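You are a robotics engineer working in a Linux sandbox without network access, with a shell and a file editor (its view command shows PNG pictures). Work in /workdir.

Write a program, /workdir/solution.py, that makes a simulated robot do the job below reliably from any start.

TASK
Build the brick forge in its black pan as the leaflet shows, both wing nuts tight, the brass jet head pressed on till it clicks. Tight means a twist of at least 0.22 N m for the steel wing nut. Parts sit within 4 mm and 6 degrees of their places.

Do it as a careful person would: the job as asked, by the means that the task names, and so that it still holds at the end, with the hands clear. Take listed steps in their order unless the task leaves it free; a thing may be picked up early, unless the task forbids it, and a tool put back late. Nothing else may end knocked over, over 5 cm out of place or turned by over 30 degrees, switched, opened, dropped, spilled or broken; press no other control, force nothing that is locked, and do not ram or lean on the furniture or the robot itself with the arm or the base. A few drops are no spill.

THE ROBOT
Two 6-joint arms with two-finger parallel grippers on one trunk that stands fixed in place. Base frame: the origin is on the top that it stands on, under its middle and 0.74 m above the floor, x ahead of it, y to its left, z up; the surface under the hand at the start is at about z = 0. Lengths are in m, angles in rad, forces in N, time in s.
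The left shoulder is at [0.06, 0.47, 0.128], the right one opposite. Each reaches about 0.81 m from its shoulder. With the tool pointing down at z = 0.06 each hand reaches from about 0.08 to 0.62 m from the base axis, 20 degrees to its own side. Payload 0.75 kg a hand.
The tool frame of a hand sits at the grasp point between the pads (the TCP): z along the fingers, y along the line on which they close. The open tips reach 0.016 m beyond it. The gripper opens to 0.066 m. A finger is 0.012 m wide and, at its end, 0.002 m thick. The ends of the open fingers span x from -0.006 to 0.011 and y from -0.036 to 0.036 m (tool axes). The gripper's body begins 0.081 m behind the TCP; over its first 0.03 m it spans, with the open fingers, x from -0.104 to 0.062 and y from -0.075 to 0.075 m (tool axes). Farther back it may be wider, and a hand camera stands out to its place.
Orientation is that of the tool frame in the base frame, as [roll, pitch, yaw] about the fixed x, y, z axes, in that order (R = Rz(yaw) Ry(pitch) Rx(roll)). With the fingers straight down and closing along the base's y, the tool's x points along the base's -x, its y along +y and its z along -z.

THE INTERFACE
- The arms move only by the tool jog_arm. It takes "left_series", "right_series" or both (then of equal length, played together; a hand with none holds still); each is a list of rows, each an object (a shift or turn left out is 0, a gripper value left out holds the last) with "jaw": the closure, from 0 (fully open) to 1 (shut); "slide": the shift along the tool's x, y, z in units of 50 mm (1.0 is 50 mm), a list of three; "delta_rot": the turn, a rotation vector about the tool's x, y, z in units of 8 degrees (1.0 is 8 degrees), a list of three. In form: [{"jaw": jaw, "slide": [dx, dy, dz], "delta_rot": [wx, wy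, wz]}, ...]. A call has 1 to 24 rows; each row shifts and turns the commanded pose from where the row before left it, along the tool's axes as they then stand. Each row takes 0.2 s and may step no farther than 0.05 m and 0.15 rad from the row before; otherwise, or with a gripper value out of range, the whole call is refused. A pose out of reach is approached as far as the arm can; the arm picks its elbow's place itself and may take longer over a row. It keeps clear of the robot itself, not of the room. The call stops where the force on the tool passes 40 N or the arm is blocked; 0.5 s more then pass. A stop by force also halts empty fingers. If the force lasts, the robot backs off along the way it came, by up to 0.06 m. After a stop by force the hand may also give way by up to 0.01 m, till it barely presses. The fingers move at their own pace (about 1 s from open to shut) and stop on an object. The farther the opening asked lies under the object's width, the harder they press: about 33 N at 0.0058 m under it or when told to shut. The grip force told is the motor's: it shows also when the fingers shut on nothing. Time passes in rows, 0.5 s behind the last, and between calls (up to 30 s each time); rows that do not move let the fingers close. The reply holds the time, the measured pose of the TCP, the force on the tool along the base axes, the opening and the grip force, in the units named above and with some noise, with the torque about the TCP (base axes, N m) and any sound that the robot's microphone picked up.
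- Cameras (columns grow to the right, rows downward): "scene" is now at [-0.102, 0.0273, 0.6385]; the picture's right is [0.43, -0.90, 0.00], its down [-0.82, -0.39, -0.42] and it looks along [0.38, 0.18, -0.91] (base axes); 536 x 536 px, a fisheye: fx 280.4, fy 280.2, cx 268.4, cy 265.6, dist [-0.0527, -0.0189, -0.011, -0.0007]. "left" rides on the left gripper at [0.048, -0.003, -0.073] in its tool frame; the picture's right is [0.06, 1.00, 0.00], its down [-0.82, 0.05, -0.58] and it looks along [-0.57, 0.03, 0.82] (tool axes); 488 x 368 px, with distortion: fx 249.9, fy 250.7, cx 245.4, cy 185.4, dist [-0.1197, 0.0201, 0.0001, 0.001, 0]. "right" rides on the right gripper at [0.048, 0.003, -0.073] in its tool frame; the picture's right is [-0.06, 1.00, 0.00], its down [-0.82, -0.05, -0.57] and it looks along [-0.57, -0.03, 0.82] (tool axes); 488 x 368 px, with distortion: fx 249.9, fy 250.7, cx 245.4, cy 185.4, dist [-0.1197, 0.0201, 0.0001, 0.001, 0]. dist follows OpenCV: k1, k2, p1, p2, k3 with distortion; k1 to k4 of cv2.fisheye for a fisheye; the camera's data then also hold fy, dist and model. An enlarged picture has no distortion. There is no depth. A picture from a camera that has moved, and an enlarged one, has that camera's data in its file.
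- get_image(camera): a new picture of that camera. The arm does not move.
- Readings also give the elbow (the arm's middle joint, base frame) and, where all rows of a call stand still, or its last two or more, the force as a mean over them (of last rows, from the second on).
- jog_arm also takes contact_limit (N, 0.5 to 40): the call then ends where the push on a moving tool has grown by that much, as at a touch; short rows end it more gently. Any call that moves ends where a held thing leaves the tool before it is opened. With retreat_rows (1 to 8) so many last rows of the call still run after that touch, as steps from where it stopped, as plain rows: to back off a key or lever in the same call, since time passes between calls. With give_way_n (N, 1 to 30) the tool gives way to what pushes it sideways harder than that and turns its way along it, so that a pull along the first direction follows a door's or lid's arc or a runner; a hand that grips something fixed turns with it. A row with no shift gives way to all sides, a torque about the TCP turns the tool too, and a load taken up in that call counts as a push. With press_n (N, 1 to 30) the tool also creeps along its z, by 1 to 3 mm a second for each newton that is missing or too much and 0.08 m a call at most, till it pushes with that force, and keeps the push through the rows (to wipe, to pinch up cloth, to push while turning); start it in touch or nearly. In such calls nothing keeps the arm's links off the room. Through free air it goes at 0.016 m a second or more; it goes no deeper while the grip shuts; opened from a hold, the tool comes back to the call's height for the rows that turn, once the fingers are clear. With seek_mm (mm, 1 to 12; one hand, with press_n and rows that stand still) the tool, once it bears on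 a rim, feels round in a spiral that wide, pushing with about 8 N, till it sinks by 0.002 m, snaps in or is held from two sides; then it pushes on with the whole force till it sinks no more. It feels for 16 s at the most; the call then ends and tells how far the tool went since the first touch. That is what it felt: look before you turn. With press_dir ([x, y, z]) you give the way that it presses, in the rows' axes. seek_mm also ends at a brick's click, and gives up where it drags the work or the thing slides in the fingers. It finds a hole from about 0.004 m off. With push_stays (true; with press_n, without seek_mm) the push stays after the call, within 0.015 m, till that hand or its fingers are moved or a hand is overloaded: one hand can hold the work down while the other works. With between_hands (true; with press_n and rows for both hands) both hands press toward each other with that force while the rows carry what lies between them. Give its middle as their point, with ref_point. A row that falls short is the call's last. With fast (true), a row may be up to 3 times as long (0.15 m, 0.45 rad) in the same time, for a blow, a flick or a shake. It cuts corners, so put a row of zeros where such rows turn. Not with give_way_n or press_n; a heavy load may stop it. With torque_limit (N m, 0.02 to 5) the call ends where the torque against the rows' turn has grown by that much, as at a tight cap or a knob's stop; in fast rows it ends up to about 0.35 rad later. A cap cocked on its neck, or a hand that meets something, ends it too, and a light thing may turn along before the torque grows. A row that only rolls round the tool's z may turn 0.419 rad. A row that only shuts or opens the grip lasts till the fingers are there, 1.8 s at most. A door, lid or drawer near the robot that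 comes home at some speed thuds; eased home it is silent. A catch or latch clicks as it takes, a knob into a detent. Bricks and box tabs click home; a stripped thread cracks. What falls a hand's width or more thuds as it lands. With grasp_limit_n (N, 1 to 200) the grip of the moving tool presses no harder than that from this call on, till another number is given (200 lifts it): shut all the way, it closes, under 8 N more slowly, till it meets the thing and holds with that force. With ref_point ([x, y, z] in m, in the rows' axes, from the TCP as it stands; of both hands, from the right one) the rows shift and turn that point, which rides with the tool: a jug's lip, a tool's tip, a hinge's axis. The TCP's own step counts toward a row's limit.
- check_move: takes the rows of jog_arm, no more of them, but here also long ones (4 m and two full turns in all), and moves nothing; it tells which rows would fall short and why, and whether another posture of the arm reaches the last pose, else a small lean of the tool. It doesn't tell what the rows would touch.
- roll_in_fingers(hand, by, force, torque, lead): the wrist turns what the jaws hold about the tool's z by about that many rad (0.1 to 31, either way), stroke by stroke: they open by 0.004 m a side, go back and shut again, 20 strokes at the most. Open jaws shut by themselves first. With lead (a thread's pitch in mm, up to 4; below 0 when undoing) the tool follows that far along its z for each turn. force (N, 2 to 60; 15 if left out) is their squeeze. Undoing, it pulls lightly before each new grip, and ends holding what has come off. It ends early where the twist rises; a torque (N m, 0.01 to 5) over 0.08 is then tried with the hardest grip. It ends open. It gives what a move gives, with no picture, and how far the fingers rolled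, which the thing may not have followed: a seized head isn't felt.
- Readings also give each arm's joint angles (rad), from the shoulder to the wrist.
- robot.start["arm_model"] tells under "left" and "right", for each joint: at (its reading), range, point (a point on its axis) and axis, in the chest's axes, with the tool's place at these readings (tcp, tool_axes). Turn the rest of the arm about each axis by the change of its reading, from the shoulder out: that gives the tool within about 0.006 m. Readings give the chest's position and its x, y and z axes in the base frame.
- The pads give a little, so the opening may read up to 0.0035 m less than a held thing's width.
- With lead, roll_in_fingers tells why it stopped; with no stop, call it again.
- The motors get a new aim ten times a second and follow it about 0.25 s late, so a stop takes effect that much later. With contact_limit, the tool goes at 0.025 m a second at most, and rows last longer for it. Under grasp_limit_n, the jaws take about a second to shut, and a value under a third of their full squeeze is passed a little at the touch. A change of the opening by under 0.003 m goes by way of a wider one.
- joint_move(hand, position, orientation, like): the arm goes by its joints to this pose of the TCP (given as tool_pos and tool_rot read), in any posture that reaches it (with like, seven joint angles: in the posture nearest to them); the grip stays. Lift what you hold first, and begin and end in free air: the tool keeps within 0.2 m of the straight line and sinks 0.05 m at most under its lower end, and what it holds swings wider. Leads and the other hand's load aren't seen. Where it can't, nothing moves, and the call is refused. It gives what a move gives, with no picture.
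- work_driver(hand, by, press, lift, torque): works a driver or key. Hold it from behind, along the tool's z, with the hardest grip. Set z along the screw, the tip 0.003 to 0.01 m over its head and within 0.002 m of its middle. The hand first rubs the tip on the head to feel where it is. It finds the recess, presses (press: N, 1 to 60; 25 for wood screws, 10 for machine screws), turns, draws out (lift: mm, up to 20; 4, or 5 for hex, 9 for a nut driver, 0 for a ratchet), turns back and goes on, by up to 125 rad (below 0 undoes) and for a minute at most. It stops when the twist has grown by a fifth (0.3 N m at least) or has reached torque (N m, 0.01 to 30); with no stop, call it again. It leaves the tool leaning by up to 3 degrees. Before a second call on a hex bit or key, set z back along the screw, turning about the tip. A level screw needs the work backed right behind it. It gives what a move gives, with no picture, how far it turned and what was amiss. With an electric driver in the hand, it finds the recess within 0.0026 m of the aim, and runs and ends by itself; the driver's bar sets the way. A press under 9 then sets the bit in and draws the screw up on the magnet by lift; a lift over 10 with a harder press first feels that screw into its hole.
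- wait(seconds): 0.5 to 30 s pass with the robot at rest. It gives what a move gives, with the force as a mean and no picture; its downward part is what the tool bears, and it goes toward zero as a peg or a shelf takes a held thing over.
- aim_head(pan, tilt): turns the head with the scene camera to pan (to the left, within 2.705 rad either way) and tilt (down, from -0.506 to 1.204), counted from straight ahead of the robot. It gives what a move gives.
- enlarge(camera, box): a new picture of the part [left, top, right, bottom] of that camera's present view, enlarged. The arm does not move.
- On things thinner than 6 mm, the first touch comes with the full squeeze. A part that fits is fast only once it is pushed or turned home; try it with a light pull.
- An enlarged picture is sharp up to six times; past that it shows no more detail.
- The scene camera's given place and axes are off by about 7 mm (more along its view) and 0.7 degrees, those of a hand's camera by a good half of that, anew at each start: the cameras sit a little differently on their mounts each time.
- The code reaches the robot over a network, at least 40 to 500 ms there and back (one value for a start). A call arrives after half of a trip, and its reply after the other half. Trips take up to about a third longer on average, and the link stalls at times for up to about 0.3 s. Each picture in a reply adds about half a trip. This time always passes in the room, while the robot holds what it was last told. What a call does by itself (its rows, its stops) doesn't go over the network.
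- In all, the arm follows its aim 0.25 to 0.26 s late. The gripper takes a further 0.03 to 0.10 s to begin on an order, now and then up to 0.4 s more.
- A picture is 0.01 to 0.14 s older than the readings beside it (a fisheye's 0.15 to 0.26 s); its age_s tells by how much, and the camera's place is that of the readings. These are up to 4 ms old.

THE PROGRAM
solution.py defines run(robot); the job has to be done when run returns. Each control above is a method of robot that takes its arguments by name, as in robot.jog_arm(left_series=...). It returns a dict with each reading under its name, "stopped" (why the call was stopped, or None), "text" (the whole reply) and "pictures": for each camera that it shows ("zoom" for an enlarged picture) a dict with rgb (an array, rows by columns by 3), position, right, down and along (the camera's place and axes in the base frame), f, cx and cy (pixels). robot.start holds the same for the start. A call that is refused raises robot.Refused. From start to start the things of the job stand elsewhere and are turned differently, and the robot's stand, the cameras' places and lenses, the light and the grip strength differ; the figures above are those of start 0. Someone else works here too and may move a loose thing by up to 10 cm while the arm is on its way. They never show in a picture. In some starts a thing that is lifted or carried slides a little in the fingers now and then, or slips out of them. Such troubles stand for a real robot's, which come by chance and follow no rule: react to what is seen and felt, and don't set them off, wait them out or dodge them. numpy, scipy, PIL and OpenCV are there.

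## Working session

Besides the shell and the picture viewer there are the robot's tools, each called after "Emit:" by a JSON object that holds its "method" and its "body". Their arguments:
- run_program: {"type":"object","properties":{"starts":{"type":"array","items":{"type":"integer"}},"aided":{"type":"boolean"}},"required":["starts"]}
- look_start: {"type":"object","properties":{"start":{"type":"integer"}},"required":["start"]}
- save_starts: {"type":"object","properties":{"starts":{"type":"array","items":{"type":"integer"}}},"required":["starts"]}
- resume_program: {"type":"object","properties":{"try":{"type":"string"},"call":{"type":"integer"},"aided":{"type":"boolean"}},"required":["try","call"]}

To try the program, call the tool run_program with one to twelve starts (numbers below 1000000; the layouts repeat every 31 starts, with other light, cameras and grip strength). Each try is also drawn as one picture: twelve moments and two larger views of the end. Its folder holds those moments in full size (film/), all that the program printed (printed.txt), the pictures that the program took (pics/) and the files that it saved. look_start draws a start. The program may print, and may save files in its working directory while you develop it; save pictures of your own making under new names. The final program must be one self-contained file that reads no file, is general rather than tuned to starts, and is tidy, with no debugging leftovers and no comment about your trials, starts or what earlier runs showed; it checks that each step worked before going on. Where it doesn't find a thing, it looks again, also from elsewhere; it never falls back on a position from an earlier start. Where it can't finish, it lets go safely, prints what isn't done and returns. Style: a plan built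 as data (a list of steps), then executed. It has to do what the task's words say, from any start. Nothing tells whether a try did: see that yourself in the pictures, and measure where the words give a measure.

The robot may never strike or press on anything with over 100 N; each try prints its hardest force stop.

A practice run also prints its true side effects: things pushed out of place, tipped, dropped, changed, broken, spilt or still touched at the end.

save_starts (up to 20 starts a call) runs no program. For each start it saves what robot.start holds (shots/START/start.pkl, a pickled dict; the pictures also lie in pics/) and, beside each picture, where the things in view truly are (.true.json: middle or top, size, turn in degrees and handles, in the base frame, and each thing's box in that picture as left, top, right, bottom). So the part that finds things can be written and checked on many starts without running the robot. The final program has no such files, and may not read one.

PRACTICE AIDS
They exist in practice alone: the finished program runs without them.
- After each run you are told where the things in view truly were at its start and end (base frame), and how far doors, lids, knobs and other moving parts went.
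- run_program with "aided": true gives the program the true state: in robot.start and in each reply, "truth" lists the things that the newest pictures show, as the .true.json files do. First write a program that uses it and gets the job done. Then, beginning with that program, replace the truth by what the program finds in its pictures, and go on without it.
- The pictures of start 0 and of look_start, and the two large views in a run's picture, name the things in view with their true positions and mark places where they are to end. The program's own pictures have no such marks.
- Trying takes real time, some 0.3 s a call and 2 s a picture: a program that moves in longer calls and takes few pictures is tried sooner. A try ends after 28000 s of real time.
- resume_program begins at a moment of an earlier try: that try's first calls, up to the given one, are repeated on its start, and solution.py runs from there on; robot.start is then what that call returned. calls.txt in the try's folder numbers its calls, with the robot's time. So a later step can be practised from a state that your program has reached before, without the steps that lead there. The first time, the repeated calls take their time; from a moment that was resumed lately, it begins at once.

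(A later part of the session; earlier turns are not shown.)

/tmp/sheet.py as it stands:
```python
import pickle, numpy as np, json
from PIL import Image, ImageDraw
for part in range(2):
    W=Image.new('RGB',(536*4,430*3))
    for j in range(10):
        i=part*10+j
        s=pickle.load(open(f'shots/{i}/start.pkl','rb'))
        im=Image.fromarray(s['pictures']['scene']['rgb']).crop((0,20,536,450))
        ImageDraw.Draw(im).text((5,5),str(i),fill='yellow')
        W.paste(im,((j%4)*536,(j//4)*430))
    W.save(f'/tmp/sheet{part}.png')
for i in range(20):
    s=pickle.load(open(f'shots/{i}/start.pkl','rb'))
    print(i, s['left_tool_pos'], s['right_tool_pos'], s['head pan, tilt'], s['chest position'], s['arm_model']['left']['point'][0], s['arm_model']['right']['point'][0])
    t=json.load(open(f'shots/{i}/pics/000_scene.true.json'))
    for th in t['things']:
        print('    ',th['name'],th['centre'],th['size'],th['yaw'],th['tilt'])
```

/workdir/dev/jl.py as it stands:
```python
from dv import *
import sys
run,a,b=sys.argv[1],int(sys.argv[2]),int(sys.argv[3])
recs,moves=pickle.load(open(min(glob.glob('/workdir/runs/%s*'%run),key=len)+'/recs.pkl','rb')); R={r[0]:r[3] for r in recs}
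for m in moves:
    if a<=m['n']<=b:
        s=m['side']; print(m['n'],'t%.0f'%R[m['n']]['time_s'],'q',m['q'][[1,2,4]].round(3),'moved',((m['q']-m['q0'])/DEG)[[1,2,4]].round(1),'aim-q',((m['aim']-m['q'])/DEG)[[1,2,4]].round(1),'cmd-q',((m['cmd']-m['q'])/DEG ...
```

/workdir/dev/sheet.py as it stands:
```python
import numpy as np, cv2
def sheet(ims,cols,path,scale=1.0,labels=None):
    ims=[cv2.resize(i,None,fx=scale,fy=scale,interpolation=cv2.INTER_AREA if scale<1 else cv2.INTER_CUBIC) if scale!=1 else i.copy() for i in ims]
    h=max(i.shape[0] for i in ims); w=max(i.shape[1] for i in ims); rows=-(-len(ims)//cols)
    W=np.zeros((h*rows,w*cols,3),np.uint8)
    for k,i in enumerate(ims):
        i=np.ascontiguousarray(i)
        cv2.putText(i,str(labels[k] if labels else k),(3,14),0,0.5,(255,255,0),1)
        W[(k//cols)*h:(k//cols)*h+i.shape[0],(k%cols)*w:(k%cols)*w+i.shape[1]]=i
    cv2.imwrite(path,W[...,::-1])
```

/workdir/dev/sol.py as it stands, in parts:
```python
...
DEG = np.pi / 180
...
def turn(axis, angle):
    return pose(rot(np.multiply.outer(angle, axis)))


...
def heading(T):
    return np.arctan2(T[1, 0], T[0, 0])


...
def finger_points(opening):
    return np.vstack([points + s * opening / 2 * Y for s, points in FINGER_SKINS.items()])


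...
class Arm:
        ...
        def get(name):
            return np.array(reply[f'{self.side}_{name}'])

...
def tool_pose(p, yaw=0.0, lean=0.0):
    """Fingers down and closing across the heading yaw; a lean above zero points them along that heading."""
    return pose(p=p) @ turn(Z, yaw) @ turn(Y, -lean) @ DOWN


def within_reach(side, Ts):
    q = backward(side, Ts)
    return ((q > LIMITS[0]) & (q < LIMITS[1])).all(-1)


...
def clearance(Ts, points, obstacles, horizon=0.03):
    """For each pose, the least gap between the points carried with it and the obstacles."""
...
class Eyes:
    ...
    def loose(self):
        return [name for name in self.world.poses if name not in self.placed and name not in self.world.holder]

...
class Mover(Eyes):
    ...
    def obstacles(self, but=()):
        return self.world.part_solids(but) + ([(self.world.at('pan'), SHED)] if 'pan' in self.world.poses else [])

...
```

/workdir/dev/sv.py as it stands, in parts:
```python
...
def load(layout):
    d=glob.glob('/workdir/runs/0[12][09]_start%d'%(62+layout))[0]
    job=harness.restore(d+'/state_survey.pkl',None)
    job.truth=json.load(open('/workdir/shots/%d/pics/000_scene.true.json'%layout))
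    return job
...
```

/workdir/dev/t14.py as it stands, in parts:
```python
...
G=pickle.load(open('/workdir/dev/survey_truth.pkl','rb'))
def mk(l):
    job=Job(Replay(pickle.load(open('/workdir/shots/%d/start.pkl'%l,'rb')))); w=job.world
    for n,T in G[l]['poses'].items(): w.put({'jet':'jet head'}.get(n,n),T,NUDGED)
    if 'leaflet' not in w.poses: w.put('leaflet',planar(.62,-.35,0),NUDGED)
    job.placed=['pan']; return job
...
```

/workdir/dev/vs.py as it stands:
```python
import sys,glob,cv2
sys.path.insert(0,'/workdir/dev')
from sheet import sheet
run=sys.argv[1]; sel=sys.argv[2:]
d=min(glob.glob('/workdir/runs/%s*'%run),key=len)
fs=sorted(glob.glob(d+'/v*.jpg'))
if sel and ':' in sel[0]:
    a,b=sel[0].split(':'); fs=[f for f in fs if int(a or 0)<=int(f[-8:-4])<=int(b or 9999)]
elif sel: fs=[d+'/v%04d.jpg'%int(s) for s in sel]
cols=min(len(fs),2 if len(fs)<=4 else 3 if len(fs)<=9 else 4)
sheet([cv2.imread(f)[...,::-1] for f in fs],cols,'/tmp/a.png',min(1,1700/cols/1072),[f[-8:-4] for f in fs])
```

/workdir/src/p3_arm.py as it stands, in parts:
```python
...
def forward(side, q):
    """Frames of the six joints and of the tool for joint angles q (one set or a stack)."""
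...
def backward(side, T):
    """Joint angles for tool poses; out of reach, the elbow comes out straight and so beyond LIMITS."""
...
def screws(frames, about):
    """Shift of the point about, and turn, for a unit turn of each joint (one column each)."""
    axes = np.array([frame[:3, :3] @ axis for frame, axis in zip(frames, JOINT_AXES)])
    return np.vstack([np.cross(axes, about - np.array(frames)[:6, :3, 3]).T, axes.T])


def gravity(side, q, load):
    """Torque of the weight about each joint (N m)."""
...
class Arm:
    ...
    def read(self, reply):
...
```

View /tmp/a.png

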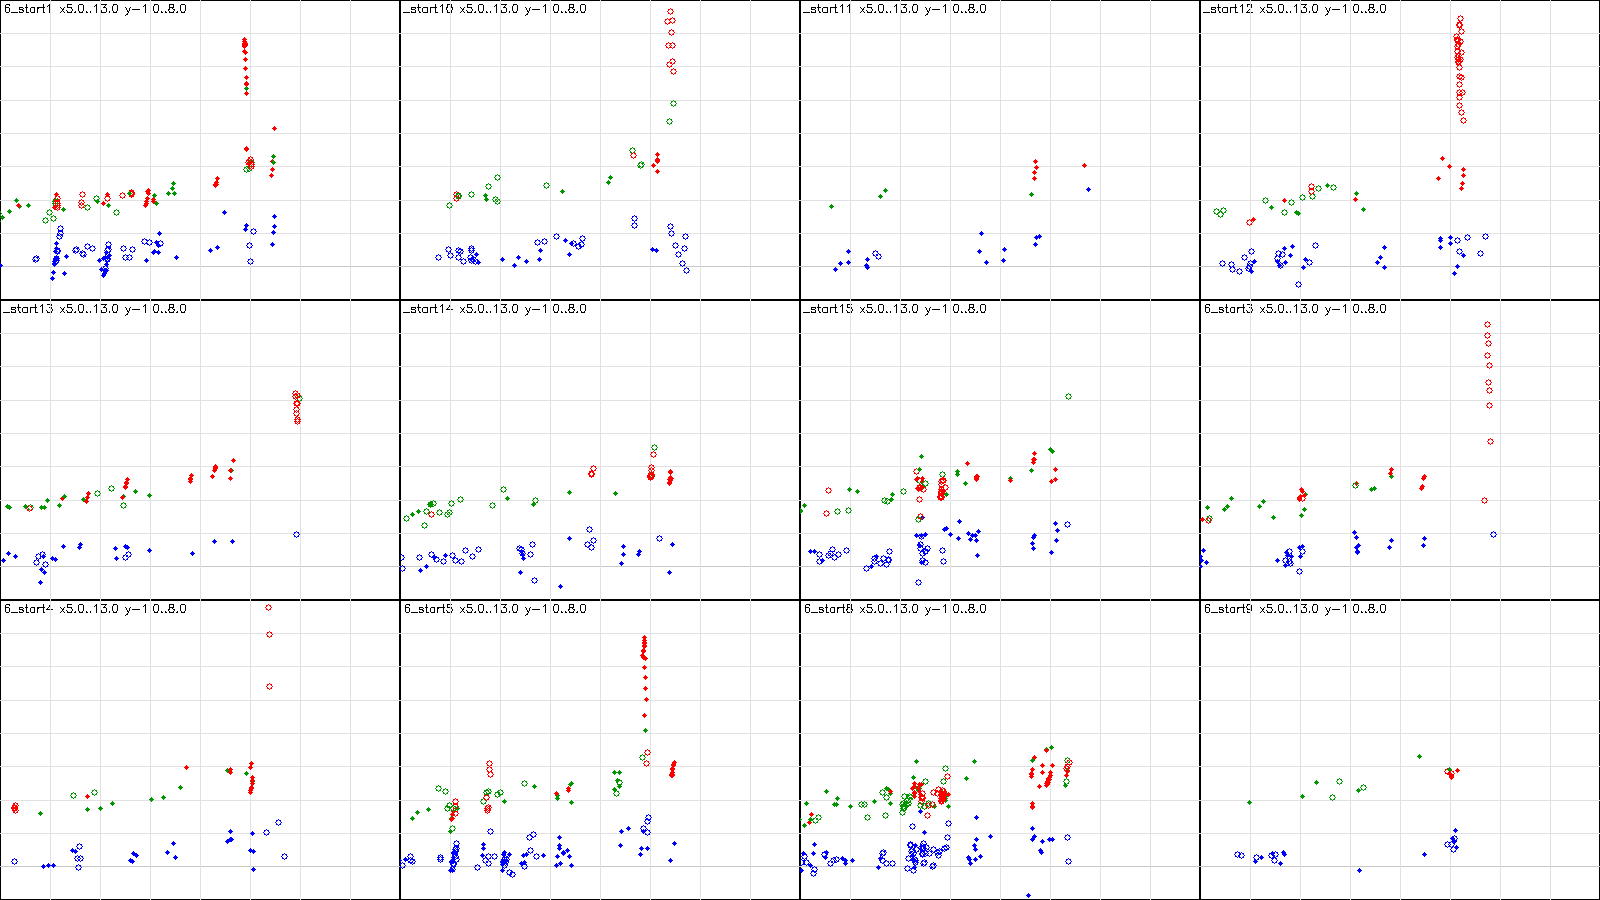

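```bash
cd /workdir/dev && export OMP_NUM_THREADS=1 OPENBLAS_NUM_THREADS=1; cat dv.py | head -60; cat t14.py; cat > t20.py <<'E'
from dv import *
import json
for s in range(20):
    f=sorted(glob.glob('/workdir/shots/%d/pics/*scene*.true.json'%s))
    if not f: continue
    d=json.load(open(f[0])); d=d if isinstance(d,list) else d.get('things',d)
    p=[t for t in d if 'pan' in t['name']]
    print(s,[(t['name'],t.get('centre'),t.get('turn') or t.get('yaw')) for t in p])
for px,py in ((.36,0),(.387,0),(.41,0),(.387,.02)):
  side='right'; b=np.arctan2(py+.47,px-.06)
  print(px,py,[(l,gravity(side,backward(side,tool_pose((px,py,.18),b,l*DEG)),.45)[1].round(1), bool(within_reach(side,tool_pose((px,py,.18),b,l*DEG)))) for l in (0,10,20,27,34,41,48,55,62,70)])
E
python3 t20.py
```

```text
"""development helpers"""
import pickle,time,json,glob,os
import numpy as np, cv2
from sheet import sheet
import sol
from sol import *
np.set_printoptions(precision=2,suppress=True,linewidth=200)
KIND={'orange hearth tile':('tile',90),'back wall brick':('back',0),'long wall brick':('wall',90),'orange door brick':('door',0),'forge roof':('roof',90),'burner tube':('tube',0),'steel wing nut':('nut',0),'brass jet head':('jet',0),'leaflet':('leaflet',90)}
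def truth_poses(truth):
    out=[]
    for t in truth:
        k,a=KIND[t['name']]; out.append((k,planar(*t['centre'][:2],(t['yaw']+a)*DEG,t['foot_top_z'][0]),t))
    return out
def put_truth(w,truth,cov=None):
    for k,T,t in truth_poses(truth):
        n=next(n for n in PARTS if PARTS[n]==k and n not in w.poses); w.put(n,T,spread(np.array([3,3,.2]),np.array([.1,.1,2])) if cov is None else cov)
def overlay(w,v,names=None,sc=2,hands=True,gamma=.75):
    im=cv2.resize((255*(v.rgb/255.)**gamma).astype(np.uint8),None,fx=sc,fy=sc,interpolation=cv2.INTER_CUBIC)
    def dots(px,c):
        for u in px:
            x,y=np.round((u+.5)*sc-.5).astype(int); im[y:y+1+(sc>1),x:x+1+(sc>1)]=c
    for n in names or w.poses:
        dots(v.edges(w.at(n),SHAPES[PARTS[n]],w.scene(v.camera,[n]),400).pixels,(0,255,255))
    if hands:
        g=np.mgrid[0:v.size[1]:2,0:v.size[0]:2][::-1].reshape(2,-1).T
        d,o,c=v.cast(g.astype(float),[x for s in w.arms for x in w.arm_solids(s,v.camera)])
        o=o.reshape(len(range(0,v.size[1],2)),-1); e=np.zeros(o.shape,bool); e[1:]|=o[1:]!=o[:-1]; e[:,1:]|=o[:,1:]!=o[:,:-1]
        dots(np.maximum(g[e.ravel()]-.5,0),(255,0,255))
    return im
class Replay:
    def __init__(s,start): s.start=start
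    def enlarge(s,**k): return s.next
from dv import *
import sys
G=pickle.load(open('/workdir/dev/survey_truth.pkl','rb'))
def mk(l):
    job=Job(Replay(pickle.load(open('/workdir/shots/%d/start.pkl'%l,'rb')))); w=job.world
    for n,T in G[l]['poses'].items(): w.put({'jet':'jet head'}.get(n,n),T,NUDGED)
    if 'leaflet' not in w.poses: w.put('leaflet',planar(.62,-.35,0),NUDGED)
    job.placed=['pan']; return job
def dry(job):
    w=job.world; out=[]
    def desc(t):
        return '%s%.0f(%.1f%s)'%(t.side[0].upper(),np.arcsin(-t.tool[2,0]*1)/DEG*-1,t.cost,'n' if t.opening<KINDS[PARTS[t.name]].width+.009 else '')
    def pick(t):
        d=job.drawn_out(t.name,w.at(t.name))[:2,3]-w.at(t.name)[:2,3]
        out.append(desc(t)+(' out%s'%(d*1e3).round() if d.any() else '')); return t
    def set_down(t):
        out.append('[%s]>%s>'%(t.name,(w.at(t.base)@t.place)[:2,3])); w.put(t.name,w.at(t.base)@t.place,NUDGED)
    job.pick=pick; job.set_down=set_down
    make_room(job,None)
    for step in PLAN:
        if step.lead is None: continue
        out.append(' | '+step.kind+' ')
        try: n=job.fetch(step).name
        except Trouble: out.append('NONE'); n=[n for n in job.loose() if PARTS[n]==step.kind][0]
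        w.put(n,w.at(step.base)@step.place,NUDGED); job.placed.append(n)
    return ''.join(out)
if __name__=='__main__':
  for l in map(int,sys.argv[1:]):
    t0=time.time(); s=dry(mk(l)); print(l,'%.0fs'%(time.time()-t0),s,flush=True)
0 []
1 []
2 []
3 []
4 []
5 []
6 []
7 []
8 []
9 []
10 []
11 []
12 []
13 []
14 []
15 []
16 []
17 []
18 []
19 []
0.36 0 [(0, np.float64(11.0), False), (10, np.float64(10.3), True), (20, np.float64(9.7), True), (27, np.float64(9.4), True), (34, np.float64(9.1), True), (41, np.float64(8.8), True), (48, np.float64(8.6), True), (55, np.float64(8.4), False), (62, np.float64(8.3), False), (70, np.float64(8.2), False)]
0.387 0 [(0, np.float64(11.0), False), (10, np.float64(10.7), True), (20, np.float64(10.1), True), (27, np.float64(9.7), True), (34, np.float64(9.4), True), (41, np.float64(9.1), True), (48, np.float64(8.9), True), (55, np.float64(8.7), False), (62, np.float64(8.6), False), (70, np.float64(8.5), False)]
0.41 0 [(0, np.float64(11.1), False), (10, np.float64(11.2), False), (20, np.float64(10.4), True), (27, np.float64(10.1), True), (34, np.float64(9.7), True), (41, np.float64(9.4), True), (48, np.float64(9.2), True), (55, np.float64(9.0), True), (62, np.float64(8.9), False), (70, np.float64(8.8), False)]
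0.387 0.02 [(0, np.float64(11.1), False), (10, np.float64(11.3), False), (20, np.float64(10.5), True), (27, np.float64(10.1), True), (34, np.float64(9.8), True), (41, np.float64(9.5), True), (48, np.float64(9.3), True), (55, np.float64(9.1), True), (62, np.float64(9.0), False), (70, np.float64(8.9), False)]
```

```bash
cd /workdir/dev && export OMP_NUM_THREADS=1 OPENBLAS_NUM_THREADS=1; cat > t20.py <<'E'
from t14 import *
for l in sorted(G):
    T=G[l]['poses']['pan']; print(l,T[:2,3].round(3).tolist(),round(heading(T)/DEG,1),end=' | ')
print()
job=mk(3); step=PLAN[5]; w=job.world
for s in PLAN[1:5]:
    n=[n for n in job.loose() if PARTS[n]==s.kind][0]; w.put(n,w.at('pan')@s.place,NUDGED); job.placed.append(n)
obs=job.obstacles(['roof'])
for lean in (20,27,34,41,48):
  for gz in (.048,.052):
    T=w.at('pan')@step.place
    out=[]
    for yaw in range(0,100,15):
        tool=turn(Z,yaw*DEG)@tool_pose((0,0,gz),0,lean*DEG)
        Ts=(T@tool)[None]
        roof=[(T,SHAPES['roof'][:2])]
        out.append('%d: g%.1f r%d f%.0f p%.0f'%(yaw,gravity('right',backward('right',Ts[0]),.45)[1],within_reach('right',Ts[0]),1e3*clearance(Ts,finger_points(.048),obs+roof)[0],1e3*clearance(Ts,PALM_SKIN,obs+roof)[0]))
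    print(lean,gz,' | '.join(out))
E
python3 t20.py
```

```text
0 [0.387, -0.001] 0.1 | 1 [0.387, -0.051] 0.0 | 2 [0.387, -0.0] -0.0 | 3 [0.337, 0.05] 0.1 | 4 [0.388, -0.0] 0.1 | 5 [0.388, -0.051] 0.3 | 6 [0.387, -0.001] 0.1 | 7 [0.387, -0.001] -0.0 | 8 [0.387, -0.0] 0.1 | 9 [0.387, 0.0] 0.1 | 10 [0.387, 0.0] 0.1 | 11 [0.387, -0.0] 0.1 | 12 [0.387, -0.001] 0.2 | 13 [0.387, 0.049] -0.0 | 14 [0.388, -0.051] 0.1 | 15 [0.387, -0.0] 0.1 | 16 [0.387, -0.0] 0.0 | 17 [0.388, 0.05] 0.0 | 18 [0.387, -0.001] 0.1 | 19 [0.387, -0.001] -0.1 | 
20 0.048 0: g11.2 r0 f4 p30 | 15: g10.9 r1 f4 p30 | 30: g10.7 r1 f4 p30 | 45: g10.6 r1 f4 p30 | 60: g10.5 r1 f5 p30 | 75: g10.5 r1 f5 p30 | 90: g10.7 r1 f5 p30
20 0.052 0: g11.2 r0 f8 p30 | 15: g10.9 r1 f8 p30 | 30: g10.7 r1 f8 p30 | 45: g10.6 r1 f8 p30 | 60: g10.5 r1 f9 p30 | 75: g10.5 r1 f9 p30 | 90: g10.7 r1 f9 p30
27 0.048 0: g11.0 r1 f4 p30 | 15: g10.6 r1 f4 p30 | 30: g10.4 r1 f4 p30 | 45: g10.2 r1 f4 p30 | 60: g10.1 r1 f5 p30 | 75: g10.2 r1 f5 p30 | 90: g10.3 r1 f5 p30
27 0.052 0: g11.0 r1 f8 p30 | 15: g10.6 r1 f8 p30 | 30: g10.4 r1 f8 p30 | 45: g10.2 r1 f8 p30 | 60: g10.1 r1 f9 p30 | 75: g10.2 r1 f9 p30 | 90: g10.3 r1 f9 p30
34 0.048 0: g10.8 r1 f4 p30 | 15: g10.4 r1 f4 p30 | 30: g10.1 r1 f4 p30 | 45: g9.9 r1 f4 p30 | 60: g9.8 r1 f5 p30 | 75: g9.9 r1 f5 p30 | 90: g10.1 r1 f5 p30
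34 0.052 0: g10.8 r1 f8 p30 | 15: g10.4 r1 f8 p30 | 30: g10.1 r1 f8 p30 | 45: g9.9 r1 f8 p30 | 60: g9.8 r1 f9 p30 | 75: g9.9 r1 f9 p30 | 90: g10.0 r1 f9 p30
41 0.048 0: g10.7 r1 f5 p30 | 15: g10.2 r1 f5 p30 | 30: g9.9 r1 f5 p30 | 45: g9.6 r1 f5 p30 | 60: g9.6 r1 f5 p30 | 75: g9.6 r1 f5 p20 | 90: g9.8 r1 f5 p22
41 0.052 0: g10.7 r1 f9 p30 | 15: g10.2 r1 f9 p30 | 30: g9.9 r1 f9 p30 | 45: g9.6 r1 f9 p30 | 60: g9.5 r1 f9 p30 | 75: g9.6 r1 f9 p24 | 90: g9.8 r1 f9 p25
48 0.048 0: g10.6 r1 f5 p22 | 15: g10.1 r1 f5 p22 | 30: g9.7 r1 f5 p22 | 45: g9.4 r1 f5 p22 | 60: g9.3 r1 f5 p23 | 75: g9.4 r1 f6 p10 | 90: g9.6 r1 f6 p13
48 0.052 0: g10.6 r1 f9 p26 | 15: g10.1 r1 f9 p26 | 30: g9.7 r1 f9 p26 | 45: g9.4 r1 f9 p26 | 60: g9.3 r1 f9 p27 | 75: g9.4 r1 f10 p14 | 90: g9.6 r1 f10 p16
```

```bash
cd /workdir/dev && export OMP_NUM_THREADS=1 OPENBLAS_NUM_THREADS=1; cat > mass.py <<'E'
from dv import *
import re
kinds=['tile','back wall',' wall','roof','door','tube','jet head','nut']
allrows=[]
for d in sorted(glob.glob('/workdir/runs/026*')):
    recs,moves=pickle.load(open(d+'/recs.pkl','rb')); R={r[0]:r[3] for r in recs}
    picks=[(int(m.group(1)),next(k for k in kinds if k in m.group(2))) for m in re.finditer(r'\[(\d+) \d+\] PICK(.*?) cost',open(d+'/log.txt').read())]
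    for m in moves:
        if m['stop'] or not m['free']: continue
        s=m['side']; fr=forward(s,m['q']); J=screws(fr,fr[-1][:3,3]); r=R[m['n']]
        tau=J.T@np.r_[r[s+'_contact_force'],r[s+'_torque']]
        k=[k for n,k in picks if n<m['n']]; k=k[-1] if m['load'] else None
        g0=gravity(s,m['q'],0); g1=gravity(s,m['q'],1)-g0
        allrows.append((d[-7:],s,k,tau,g0,g1,m['way'],m['q']-m['q0'],m['cmd']-m['q']))
pickle.dump(allrows,open('/tmp/mass.pkl','wb'))
for j in (1,2,4):
    A=[];y=[];L=[]
    M0=dict(zip(kinds,[.38,.22,.27,.5,.2,.1,.1,.03]))
    for run,s,k,tau,g0,g1,way,mv,lag in allrows:
        if abs(mv[j])>.005 and np.sign(mv[j])==way[j] and abs(lag[1])<3.3*DEG:
            g=g0[j]+M0.get(k,0)*g1[j]
            A.append([g1[j]*(k==kk) for kk in kinds]+[way[j],way[j]*abs(g),g0[j],1]); y.append(tau[j]); L.append((lag[j]/DEG,g0[j],tau[j]))
    A,y,L=map(np.array,(A,y,L)); w=np.ones(len(y))
    for _ in range(8):
        x=np.linalg.solve(A.T@(A*w[:,None])+1e-6*np.eye(12),A.T@(w*y)); r=y-A@x; w=1/(1+(r/.2)**2)
    print(j,len(y),dict(zip(kinds,x[:8].round(3).tolist())),x[8:].round(3),'rms',np.median(abs(r)).round(3))
    B=np.c_[L[:,1],L[:,2],np.ones(len(L))]; c=np.linalg.lstsq(B,L[:,0],rcond=None)[0]; print('   lag vs g0,tau',c.round(3),(L[:,0]-B@c).std())
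E
python3 mass.py
```

```text
1 1351 {'tile': 0.443, 'back wall': 0.318, ' wall': 0.314, 'roof': 0.7, 'door': 0.11, 'tube': 0.015, 'jet head': 0.152, 'nut': 0.103} [-0.5   0.03  0.14 -0.24] rms 0.38
   lag vs g0,tau [-0.05 -0.27 -0.39] 0.7524531464078987
2 1565 {'tile': 0.471, 'back wall': -0.044, ' wall': 0.3, 'roof': 0.57, 'door': -0.037, 'tube': -0.183, 'jet head': -0.179, 'nut': -0.156} [ 0.1  -0.37  0.34 -0.72] rms 0.429
   lag vs g0,tau [-0.09 -0.29 -0.13] 0.4985550426141061
4 1571 {'tile': -0.002, 'back wall': 0.23, ' wall': 0.467, 'roof': 0.604, 'door': 2.126, 'tube': -1.403, 'jet head': -1.7, 'nut': 0.185} [-0.03  0.29 -0.34 -0.05] rms 0.389
   lag vs g0,tau [-0.77  0.09 -0.02] 0.3679008695784766
```

```bash
cd /workdir/dev && export OMP_NUM_THREADS=1 OPENBLAS_NUM_THREADS=1; python3 jl.py 026_start11 66 90; cat > mass2.py <<'E'
from dv import *
from scipy.optimize import least_squares
kinds=['tile','back wall',' wall','roof','door','tube','jet head','nut']
rows=pickle.load(open('/tmp/mass.pkl','rb'))
runs=sorted({(r[0],r[1]) for r in rows})
D=[(j,runs.index((run,s)),kinds.index(k) if k else 8,g0[j],g1[j],way[j],lag[j]/DEG) for run,s,k,tau,g0,g1,way,mv,lag in rows for j in (1,2) if abs(mv[j])>.006 and np.sign(mv[j])==way[j] and abs(lag[1])<3.3*DEG]
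j,ri,k,g0,g1,way,lag=map(np.array,zip(*D)); j=j-1
def f(x):
    m=np.r_[x[:8],0]; g=g0+m[k]*g1
    return np.r_[lag-(x[8:10][j]*g+way*(x[10:12][j]+x[12:14][j]*abs(g))+x[14:].reshape(-1,2)[ri,j]),x[14:]*.3]
r=least_squares(f,np.r_[[.3]*8,-.16,-.15,.12,.12,.09,.065,np.zeros(2*len(runs))],loss='soft_l1',f_scale=.15)
print(dict(zip(kinds,r.x[:8].round(3).tolist())),r.x[8:14].round(3),np.median(abs(f(r.x)[:len(lag)])))
print(r.x[14:].reshape(-1,2).T)
E
python3 mass2.py
```

```text
69 t150 q [0.91 0.45 1.81] moved [ 1.8 -6.4  4.2] aim-q [-0.5  1.3 -0.4] cmd-q [-1.   0.4 -0.2] g [8.6 3.2] F [-1.4, 4.8, -1.2] z 0.1267
70 t154 q [0.74 0.74 1.25] moved [ -9.8  16.3 -32.1] aim-q [ 0.4 -0.9  0.3] cmd-q [-0.1 -1.6  0.3] g [8.4 3.6] F [-5.8, 3.9, -1.2] z 0.1647
71 t156 q [0.74 0.89 1.11] moved [-0.1  8.7 -8.2] aim-q [-0.2  0.2  0.1] cmd-q [-0.4 -0.4 -0.1] g [8.4 3.6] F [-1.3, 0.6, 0.6] z 0.121
75 t160 q [0.82 0.81 1.12] moved [ 4.8 -4.6  0.6] aim-q [ 0.3 -0.7 -0.2] cmd-q [-0.1 -1.7  0.1] g [8.7 3.6] F [-7.6, 5.3, -1.4] z 0.0976
76 t161 q [0.83 0.8  1.11] moved [ 0.2 -0.5 -0.3] aim-q [ 0.   0.1 -0. ] cmd-q [-0.3 -1.4 -0.2] g [8.7 3.6] F [-6.5, 5.6, -0.9] z 0.0992
78 t164 q [0.94 0.69 1.11] moved [ 6.4 -6.6 -0.1] aim-q [ 0.1 -0.1 -0.1] cmd-q [-0.2 -1.3  0. ] g [9.1 3.6] F [-7.9, 6.4, -0.2] z 0.0701
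79 t165 q [0.94 0.67 1.12] moved [ 0.4 -0.9  0.3] aim-q [-0.3  0.9 -0.4] cmd-q [-0.5 -0.4 -0.7] g [9.1 3.6] F [-9.6, 5.9, 0.3] z 0.0715
80 t166 q [0.94 0.68 1.11] moved [-0.1  0.6 -0.1] aim-q [ 0.1 -0.3  0.2] cmd-q [-0.3 -0.4  0.1] g [9.1 3.6] F [0.5, -0.4, 0.5] z 0.0684
81 t167 q [0.94 0.69 1.11] moved [-0.   0.4 -0.4] aim-q [ 0.  -0.5  0.5] cmd-q [-0.3 -1.5  0.4] g [9.1 3.6] F [3.4, -2.1, 1.4] z 0.0665
85 t173 q [0.94 0.64 1.16] moved [ 0.2 -2.6  2.5] aim-q [-0.4  0.2 -0.1] cmd-q [-3.  -1.2  0. ] g [10.7  4.5] F [1.4, -1.3, -6.6] z 0.0783
88 t177 q [0.99 0.47 1.29] moved [ 2.6 -9.9  8. ] aim-q [-1.6  1.4 -1. ] cmd-q [-2.3  0.1 -0.9] g [10.8  4.5] F [-4.2, 2.3, -4.2] z 0.1016
89 t178 q [0.98 0.51 1.36] moved [-0.3  2.2  3.5] aim-q [-12.5  13.2  -0.7] cmd-q [-1.7 -0.7 -0.1] g [10.7  4.4] F [-9.4, 7.1, -4.1] z 0.0895
{'tile': 0.586, 'back wall': 0.332, ' wall': 0.394, 'roof': 0.794, 'door': 0.506, 'tube': 0.179, 'jet head': 0.003, 'nut': 0.095} [-0.16 -0.15  0.29  0.72  0.07 -0.07] 0.1860630720447376
[[ 0.01 -0.06 -0.05  0.02  0.08 -0.    0.02 -0.05 -0.04  0.03 -0.08 -0.06  0.01 -0.07  0.06 -0.05  0.11  0.   -0.12 -0.03  0.06 -0.02 -0.31 -0.05]
 [ 0.07  0.07  0.05 -0.07 -0.25 -0.15 -0.13  0.09  0.07 -0.17  0.07  0.17  0.06  0.09 -0.15  0.16 -0.1  -0.05  0.09  0.08 -0.15 -0.1   0.22  0.09]]
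```

```bash
cd /workdir/dev && export OMP_NUM_THREADS=1 OPENBLAS_NUM_THREADS=1; cat lg.py; python3 lg.py 026_start8 126 140 | cut -c1-260; echo; python3 lg.py 026_start8 268 278| cut -c1-260; echo; python3 lg.py 026_start5 270 281| cut -c1-260
```

```text
"""print calls of a run: lg.py RUN from to"""
import sys,glob,pickle,re,numpy as np
d=min(glob.glob('/workdir/runs/%s*'%sys.argv[1]),key=len); a,b=int(sys.argv[2]),int(sys.argv[3])
recs,moves=pickle.load(open(d+'/recs.pkl','rb')); L={}
for ln in open(d+'/log.txt'):
    m=re.match(r'\[(\d+) \d+\](.*)',ln)
    if m: L.setdefault(int(m[1]),[]).append(m[2])
for n,name,k,r in recs:
    if not a<=n<=b: continue
    ls=L.get(n,[])
    if name=='jog_arm' and not any('  mv' in l for l in ls):
        side='left' if 'left_series' in k else 'right'; rows=k[side+'_series']
        what='jaw %.2f'%rows[-1]['jaw'] if 'jaw' in rows[-1] else 'roll %.2f'%(sum(x['delta_rot'][2] for x in rows)*8*np.pi/180)
        print(n,side[0],what,'q6',r[side+'_joint angles'][-1],'z',r[side+'_tool_pos'][2],'open',r[side+'_opening'],'F',r[side+'_contact_force'],'T',r[side+'_torque'],r.get('heard') or '')
    for l in ls: print(n,l[:190])
126  look left | first wall 0.93/90   TRUE d[3, 4, -1] tilt 0/0
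127 l jaw 1.00 q6 1.243 z 0.0739 open 0.0318 F [1.6, -0.2, 0.2] T [0.04, -0.27, -0.02] 
129    mv left 4 err [-0.3, 0.5, 2.3, -0.4, -0.2, 0.1] F [-0.1, 0.5, -7.3] 
130  look left | first wall 0.83/88   TRUE d[3, 4, 1] tilt 1/0
131  look scene | first wall 0.89/73   TRUE d[3, 5, 0] tilt 1/1
132    mv left 1 err [-0.1, 0.2, 1.4, 0.0, -0.0, -0.1] F [0.6, -0.8, -7.3] 
133  STOPPED stopped in row 15 (left hand): the held thing left the tool; the commanded pose is now the measured one
133    mv left 37 err [-117.7, -286.4, 64.1, -0.1, 0.2, -10.8] F [2.8, -2.2, 1.5] 
133  PRINT stand the right wall: the left arm was stopped in row 15 (left hand): the held thing left the tool; the commanded pose is now the measured one
135 l jaw 0.88 q6 1.175 z 0.1437 open 0.0082 F [2.8, -1.9, 0.5] T [0.15, 0.04, 0.06] 
136    mv left 6 err [1.6, -0.5, 6.8, -0.5, -0.7, -0.2] F [1.1, 0.1, -3.3] 
139    mv left 14 err [-5.6, -1.0, 0.2, -0.1, -0.3, 0.0] F [0.8, -0.3, -2.6] 
140    mv left 1 err [0.2, 0.2, -1.3, -0.0, 0.0, 0.1] F [3.4, 0.8, 2.7] 

268  look right | roof 0.85/154   TRUE d[6, 3, -1] tilt 0/0
269    mv right 4 err [0.2, 0.6, 0.2, 0.1, -0.0, -0.2] F [2.1, -0.1, 4.9] 
270  look right | roof 0.84/142   TRUE d[6, 3, -1] tilt 0/0
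271 r jaw 1.00 q6 -1.948 z 0.0471 open 0.029 F [0.3, 0.5, -0.1] T [0.09, -0.03, -0.05] 
273    mv right 4 err [2.2, 1.3, 4.1, 0.5, -0.9, 0.4] F [0.6, 0.3, -10.7] 
274  look right | pan 0.50/36 [-0.5, -0.4, -1.4, -0.0, 0.1, -0.0] | roof 0.80/155 [-0.7, 1.4, 0.1, -0.6, -0.2, -0.3]  TRUE d[6, 4, 0] tilt 1/0
275  look scene | pan 0.89/9  | roof 0.21/229   TRUE d[5, 2, 11] tilt 0/0
275  PRINT lay the roof on: the roof does not sit in the hand as it did

270    mv right 1 err [-0.4, -0.5, 0.5, -0.2, 0.2, 0.1] F [-2.0, -0.5, 0.8] 
271  look right | roof 0.64/140   TRUE d[4, 0, 0] tilt 0/0
272 r jaw 1.00 q6 0.656 z 0.0461 open 0.0284 F [1.1, 1.0, 0.1] T [-0.02, 0.04, -0.02] 
274    mv right 4 err [2.5, 0.9, 4.3, 0.3, -0.7, -0.0] F [0.6, 0.6, -10.4] 
275  look right | pan 0.40/10  | roof 0.71/144 [0.1, -0.3, 1.2, 0.4, -2.1, 0.2]  TRUE d[4, 0, 1] tilt 0/1
276  look scene | roof 0.79/194   TRUE d[4, 0, 1] tilt 0/1
277    mv right 2 err [0.2, 0.6, 3.3, 0.3, -0.4, -0.3] F [0.3, 0.3, -9.7] 
278  STOPPED stopped in row 8 (right hand): the held thing left the tool; the commanded pose is now the measured one
278    mv right 27 err [-25.9, 252.4, 53.1, -0.0, 0.4, 16.7] F [3.3, 2.8, 1.3] 
278  PRINT lay the roof on: the right arm was stopped in row 8 (right hand): the held thing left the tool; the commanded pose is now the measured one
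281 r jaw 0.88 q6 0.883 z 0.1683 open 0.008 F [0.5, 0.5, -1.4] T [0.1, -0.1, 0.05] 
```

```bash
cd /workdir/dev && export OMP_NUM_THREADS=1 OPENBLAS_NUM_THREADS=1; python3 lg.py 026_start15 200 218 | cut -c1-240; echo; python3 lg.py 026_start9 122 156| cut -c1-240
```

```text
200  look right | roof 0.79/114   TRUE d[6, 3, -1] tilt 0/0
201    mv right 4 err [-0.3, 0.7, 0.1, 0.1, 0.2, 0.0] F [-0.1, 0.0, 1.9] 
202  look right | roof 0.79/93   TRUE d[6, 3, -1] tilt 0/0
203 r jaw 1.00 q6 -1.571 z 0.0464 open 0.0285 F [1.0, -0.5, 0.4] T [-0.31, 0.06, 0.05] 
205    mv right 24 err [7.0, -11.1, 0.0, -0.8, 0.2, -0.5] F [5.1, 9.9, 0.0] contact
206    mv right 3 err [3.0, 2.6, 10.3, 0.7, -1.4, 0.7] F [4.2, 4.0, -17.7] 
207  look right | pan 0.49/49  | second wall 0.97/13 [-1.0, -0.4, 0.2, 0.0, 0.0, 0.1] | roof 0.75/135 [0.7, -0.3, -0.0, -0.1, -0.3, -6.4]  TRUE d[7, 3, 0] tilt 3/1
208  look scene | pan 0.71/122  | roof 0.81/203 [-2.4, -0.3, 0.2, -1.6, 3.1, -1.1]  TRUE d[6, 3, -1] tilt 3/3
209  STOPPED stopped in row 6 (right hand): the force on the tool passed its limit at 40 N (the readings are from after the stop); the commanded pose is now the measured one
209    mv right 10 err [6.7, -0.4, 148.9, 3.0, -4.9, -2.7] F [8.8, 5.3, -7.6] 
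209  PRINT lay the roof on: the right arm was stopped in row 6 (right hand): the force on the tool passed its limit at 40 N (the readings are from after the stop); the commanded pose is now the 
213  look right | roof 0.94/155 [3.1, 0.4, -11.3, -2.6, 1.3, -7.4]  TRUE d[7, 4, 0] tilt 7/7
213  look scene | roof 0.86/194   TRUE d[7, 3, -1] tilt 7/7
215  STOPPED stopped in row 4 (right hand): the held thing left the tool; the commanded pose is now the measured one
215    mv right 9 err [-1.4, -2.2, 121.1, -0.6, 0.4, -1.8] F [0.2, 0.7, 1.9] 
215  PRINT lay the roof on: the right arm was stopped in row 4 (right hand): the held thing left the tool; the commanded pose is now the measured one
218 r jaw 0.88 q6 -1.58 z 0.1259 open 0.0079 F [1.1, 0.2, 1.5] T [-0.04, 0.09, 0.05] 

122    mv left 1 err [-0.2, -0.1, -0.2, -0.3, 0.1, -0.0] F [-0.3, 2.3, -0.7] 
123  look left | first wall 0.95/80 [-0.1, -0.1, 1.2, -0.0, 0.3, -0.1]  TRUE d[2, -2, -1] tilt 0/0
124 l jaw 1.00 q6 1.965 z 0.0788 open 0.0314 F [-0.6, -0.3, 0.5] T [0.12, -0.09, 0.04] 
126    mv left 4 err [0.3, -0.9, 1.3, -0.3, -0.1, -0.1] F [1.1, -0.4, -7.2] 
127  look left | pan 0.62/32  | first wall 0.84/82 [3.5, -0.2, 0.2, -0.4, 0.1, -0.4]  TRUE d[5, -3, 1] tilt 0/0
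128  look scene | first wall 0.83/86 [-3.4, 0.7, -0.9, 0.3, 0.1, 0.0]  TRUE d[2, -1, 0] tilt 0/0
129 l roll 0.09 q6 1.471 z 0.1463 open 0.0314 F [-2.5, 7.0, -5.5] T [-0.11, -0.05, -0.09] 
130    mv left 28 err [-0.4, -1.9, 2.2, -0.5, 0.2, -0.3] F [-2.1, 8.8, -5.2] 
131    mv left 1 err [-1.1, 1.8, -0.0, 0.3, -0.0, 0.3] F [-0.1, -0.8, -5.3] 
132  look left | pan 0.78/96 [-0.2, 1.1, -0.6, -0.0, 0.0, 0.1] | back wall 0.76/18 [0.9, 1.2, -0.2, 0.4, -0.1, 0.2] | first wall 0.61/95 [11.7, -0.1, 0.3, 0.0, 0.3, 0.3]  TRUE d[16, -3, -1] tilt
133  look scene | pan 0.69/160  | tile 0.78/58  | first wall 0.28/33   TRUE d[16, -3, -1] tilt 0/0
134    mv left 2 err [2.5, 1.2, 1.9, -0.0, -0.5, 0.1] F [3.4, -11.9, -2.3] 
135    mv left 2 err [0.2, 0.0, 1.1, -0.0, -0.0, 0.1] F [2.0, -7.5, -4.1] 
136    mv left 2 err [-2.3, -1.4, -1.0, 0.1, -0.0, -0.5] F [0.0, 0.6, -1.8] 
137    mv left 1 err [-0.2, 0.3, 2.7, -0.4, -0.1, 0.3] F [-0.7, 5.2, -3.2] 
138  look left | pan 0.96/117 [-1.8, -0.0, 0.4, -0.2, -0.0, 0.1] | tile 0.00/15  | back wall 0.93/22  | first wall 0.59/92   TRUE d[17, -4, 0] tilt 1/1
139  look scene | pan 0.74/155  | tile 0.66/43  | first wall 0.23/30   TRUE d[17, -4, 0] tilt 1/1
140    mv left 1 err [0.0, -0.7, -1.0, 0.1, -0.2, 0.0] F [4.1, -11.5, -2.5] 
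141    mv left 1 err [0.4, -0.4, -1.3, -0.1, -0.2, -0.0] F [1.4, -4.4, -4.8] 
142    mv left 1 err [0.3, 0.2, -2.4, 0.1, 0.2, -0.3] F [1.7, -7.9, -3.3] 
143    mv left 1 err [0.5, 1.1, 0.6, 0.1, 0.2, 0.2] F [3.6, -12.1, -2.3] 
144    mv left 1 err [0.3, 0.5, -3.4, 0.2, 0.2, -0.1] F [-0.7, 0.8, -5.5] 
145    mv left 2 err [-1.0, -0.3, 2.3, -0.1, -0.1, -0.1] F [-1.9, 6.2, -3.1] 
146    mv left 1 err [-0.8, -0.2, 0.6, 0.0, -0.0, -0.2] F [-2.8, 8.7, -4.7] 
147    mv left 1 err [-0.2, 0.3, -0.2, 0.1, 0.0, -0.1] F [-1.5, 8.8, -4.3] 
148    mv left 1 err [0.6, 0.4, -0.3, 0.0, 0.0, 0.1] F [-1.2, 6.0, -3.1] 
149    mv left 8 err [-4.4, 0.0, -7.3, 0.3, 0.6, -0.0] F [1.5, -1.2, 5.4] contact
150    mv left 4 err [-4.6, 0.4, -10.0, 0.5, 1.3, 0.3] F [0.4, 1.3, 6.6] contact
151  look left | pan 0.65/119  | tile 0.03/38  | back wall 0.77/28  | first wall 0.30/100 [3.2, 0.2, -0.8, -0.4, 4.1, 0.7]  TRUE d[20, -4, -1] tilt 5/1
152  look scene | pan 0.61/144  | tile 0.71/21  | back wall 0.98/21  | first wall 0.89/36 [-20.8, 1.1, -6.6, 0.8, 8.3, 0.6]  TRUE d[5, -3, -8] tilt 5/7
152  PRINT stand the right wall: the first wall does not sit in the hand as it did
155  Traceback (most recent call last):
```

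```bash
cd /workdir && grep -H -E "PRINT.*(left the tool|does not sit)" runs/*/log.txt | cut -c1-150; cd dev; export OMP_NUM_THREADS=1 OPENBLAS_NUM_THREADS=1; python3 vs.py 026_start9 127 128 132 133
```

```text
runs/024_start1/log.txt:[399 627] PRINT start the right wing nut: the right arm was stopped in row 4 (right hand): the held thing left the tool; the c
runs/024_start13/log.txt:[95 166] PRINT stand the back wall: the back wall does not sit in the hand as it did
runs/024_start13/log.txt:[101 174] PRINT stand the back wall: the back wall does not sit in the hand as it did
runs/024_start13/log.txt:[107 180] PRINT stand the back wall: the back wall does not sit in the hand as it did
runs/024_start13/log.txt:[113 187] PRINT stand the back wall: the back wall does not sit in the hand as it did
runs/024_start13/log.txt:[119 194] PRINT stand the back wall: the back wall does not sit in the hand as it did
runs/024_start13/log.txt:[125 200] PRINT stand the back wall: the back wall does not sit in the hand as it did
runs/024_start13/log.txt:[130 205] PRINT The hands are not clear: the back wall does not sit in the hand as it did
runs/024_start2/log.txt:[59 138] PRINT lay the hearth tile: the left arm was stopped in row 4 (left hand): the held thing left the tool; the commanded
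runs/024_start3/log.txt:[129 219] PRINT stand the right wall: the left arm was stopped in row 24 (left hand): the held thing left the tool; the comman
runs/026_start1/log.txt:[470 801] PRINT start the right wing nut: the right arm was stopped in row 4 (right hand): the held thing left the tool; the c
runs/026_start15/log.txt:[215 329] PRINT lay the roof on: the right arm was stopped in row 4 (right hand): the held thing left the tool; the commanded
runs/026_start5/log.txt:[278 400] PRINT lay the roof on: the right arm was stopped in row 8 (right hand): the held thing left the tool; the commanded 
runs/026_start5/log.txt:[462 699] PRINT start the right wing nut: the second nut does not sit in the hand as it did
runs/026_start8/log.txt:[133 215] PRINT stand the right wall: the left arm was stopped in row 15 (left hand): the held thing left the tool; the comman
runs/026_start8/log.txt:[275 404] PRINT lay the roof on: the roof does not sit in the hand as it did
runs/026_start9/log.txt:[152 275] PRINT stand the right wall: the first wall does not sit in the hand as it did
```

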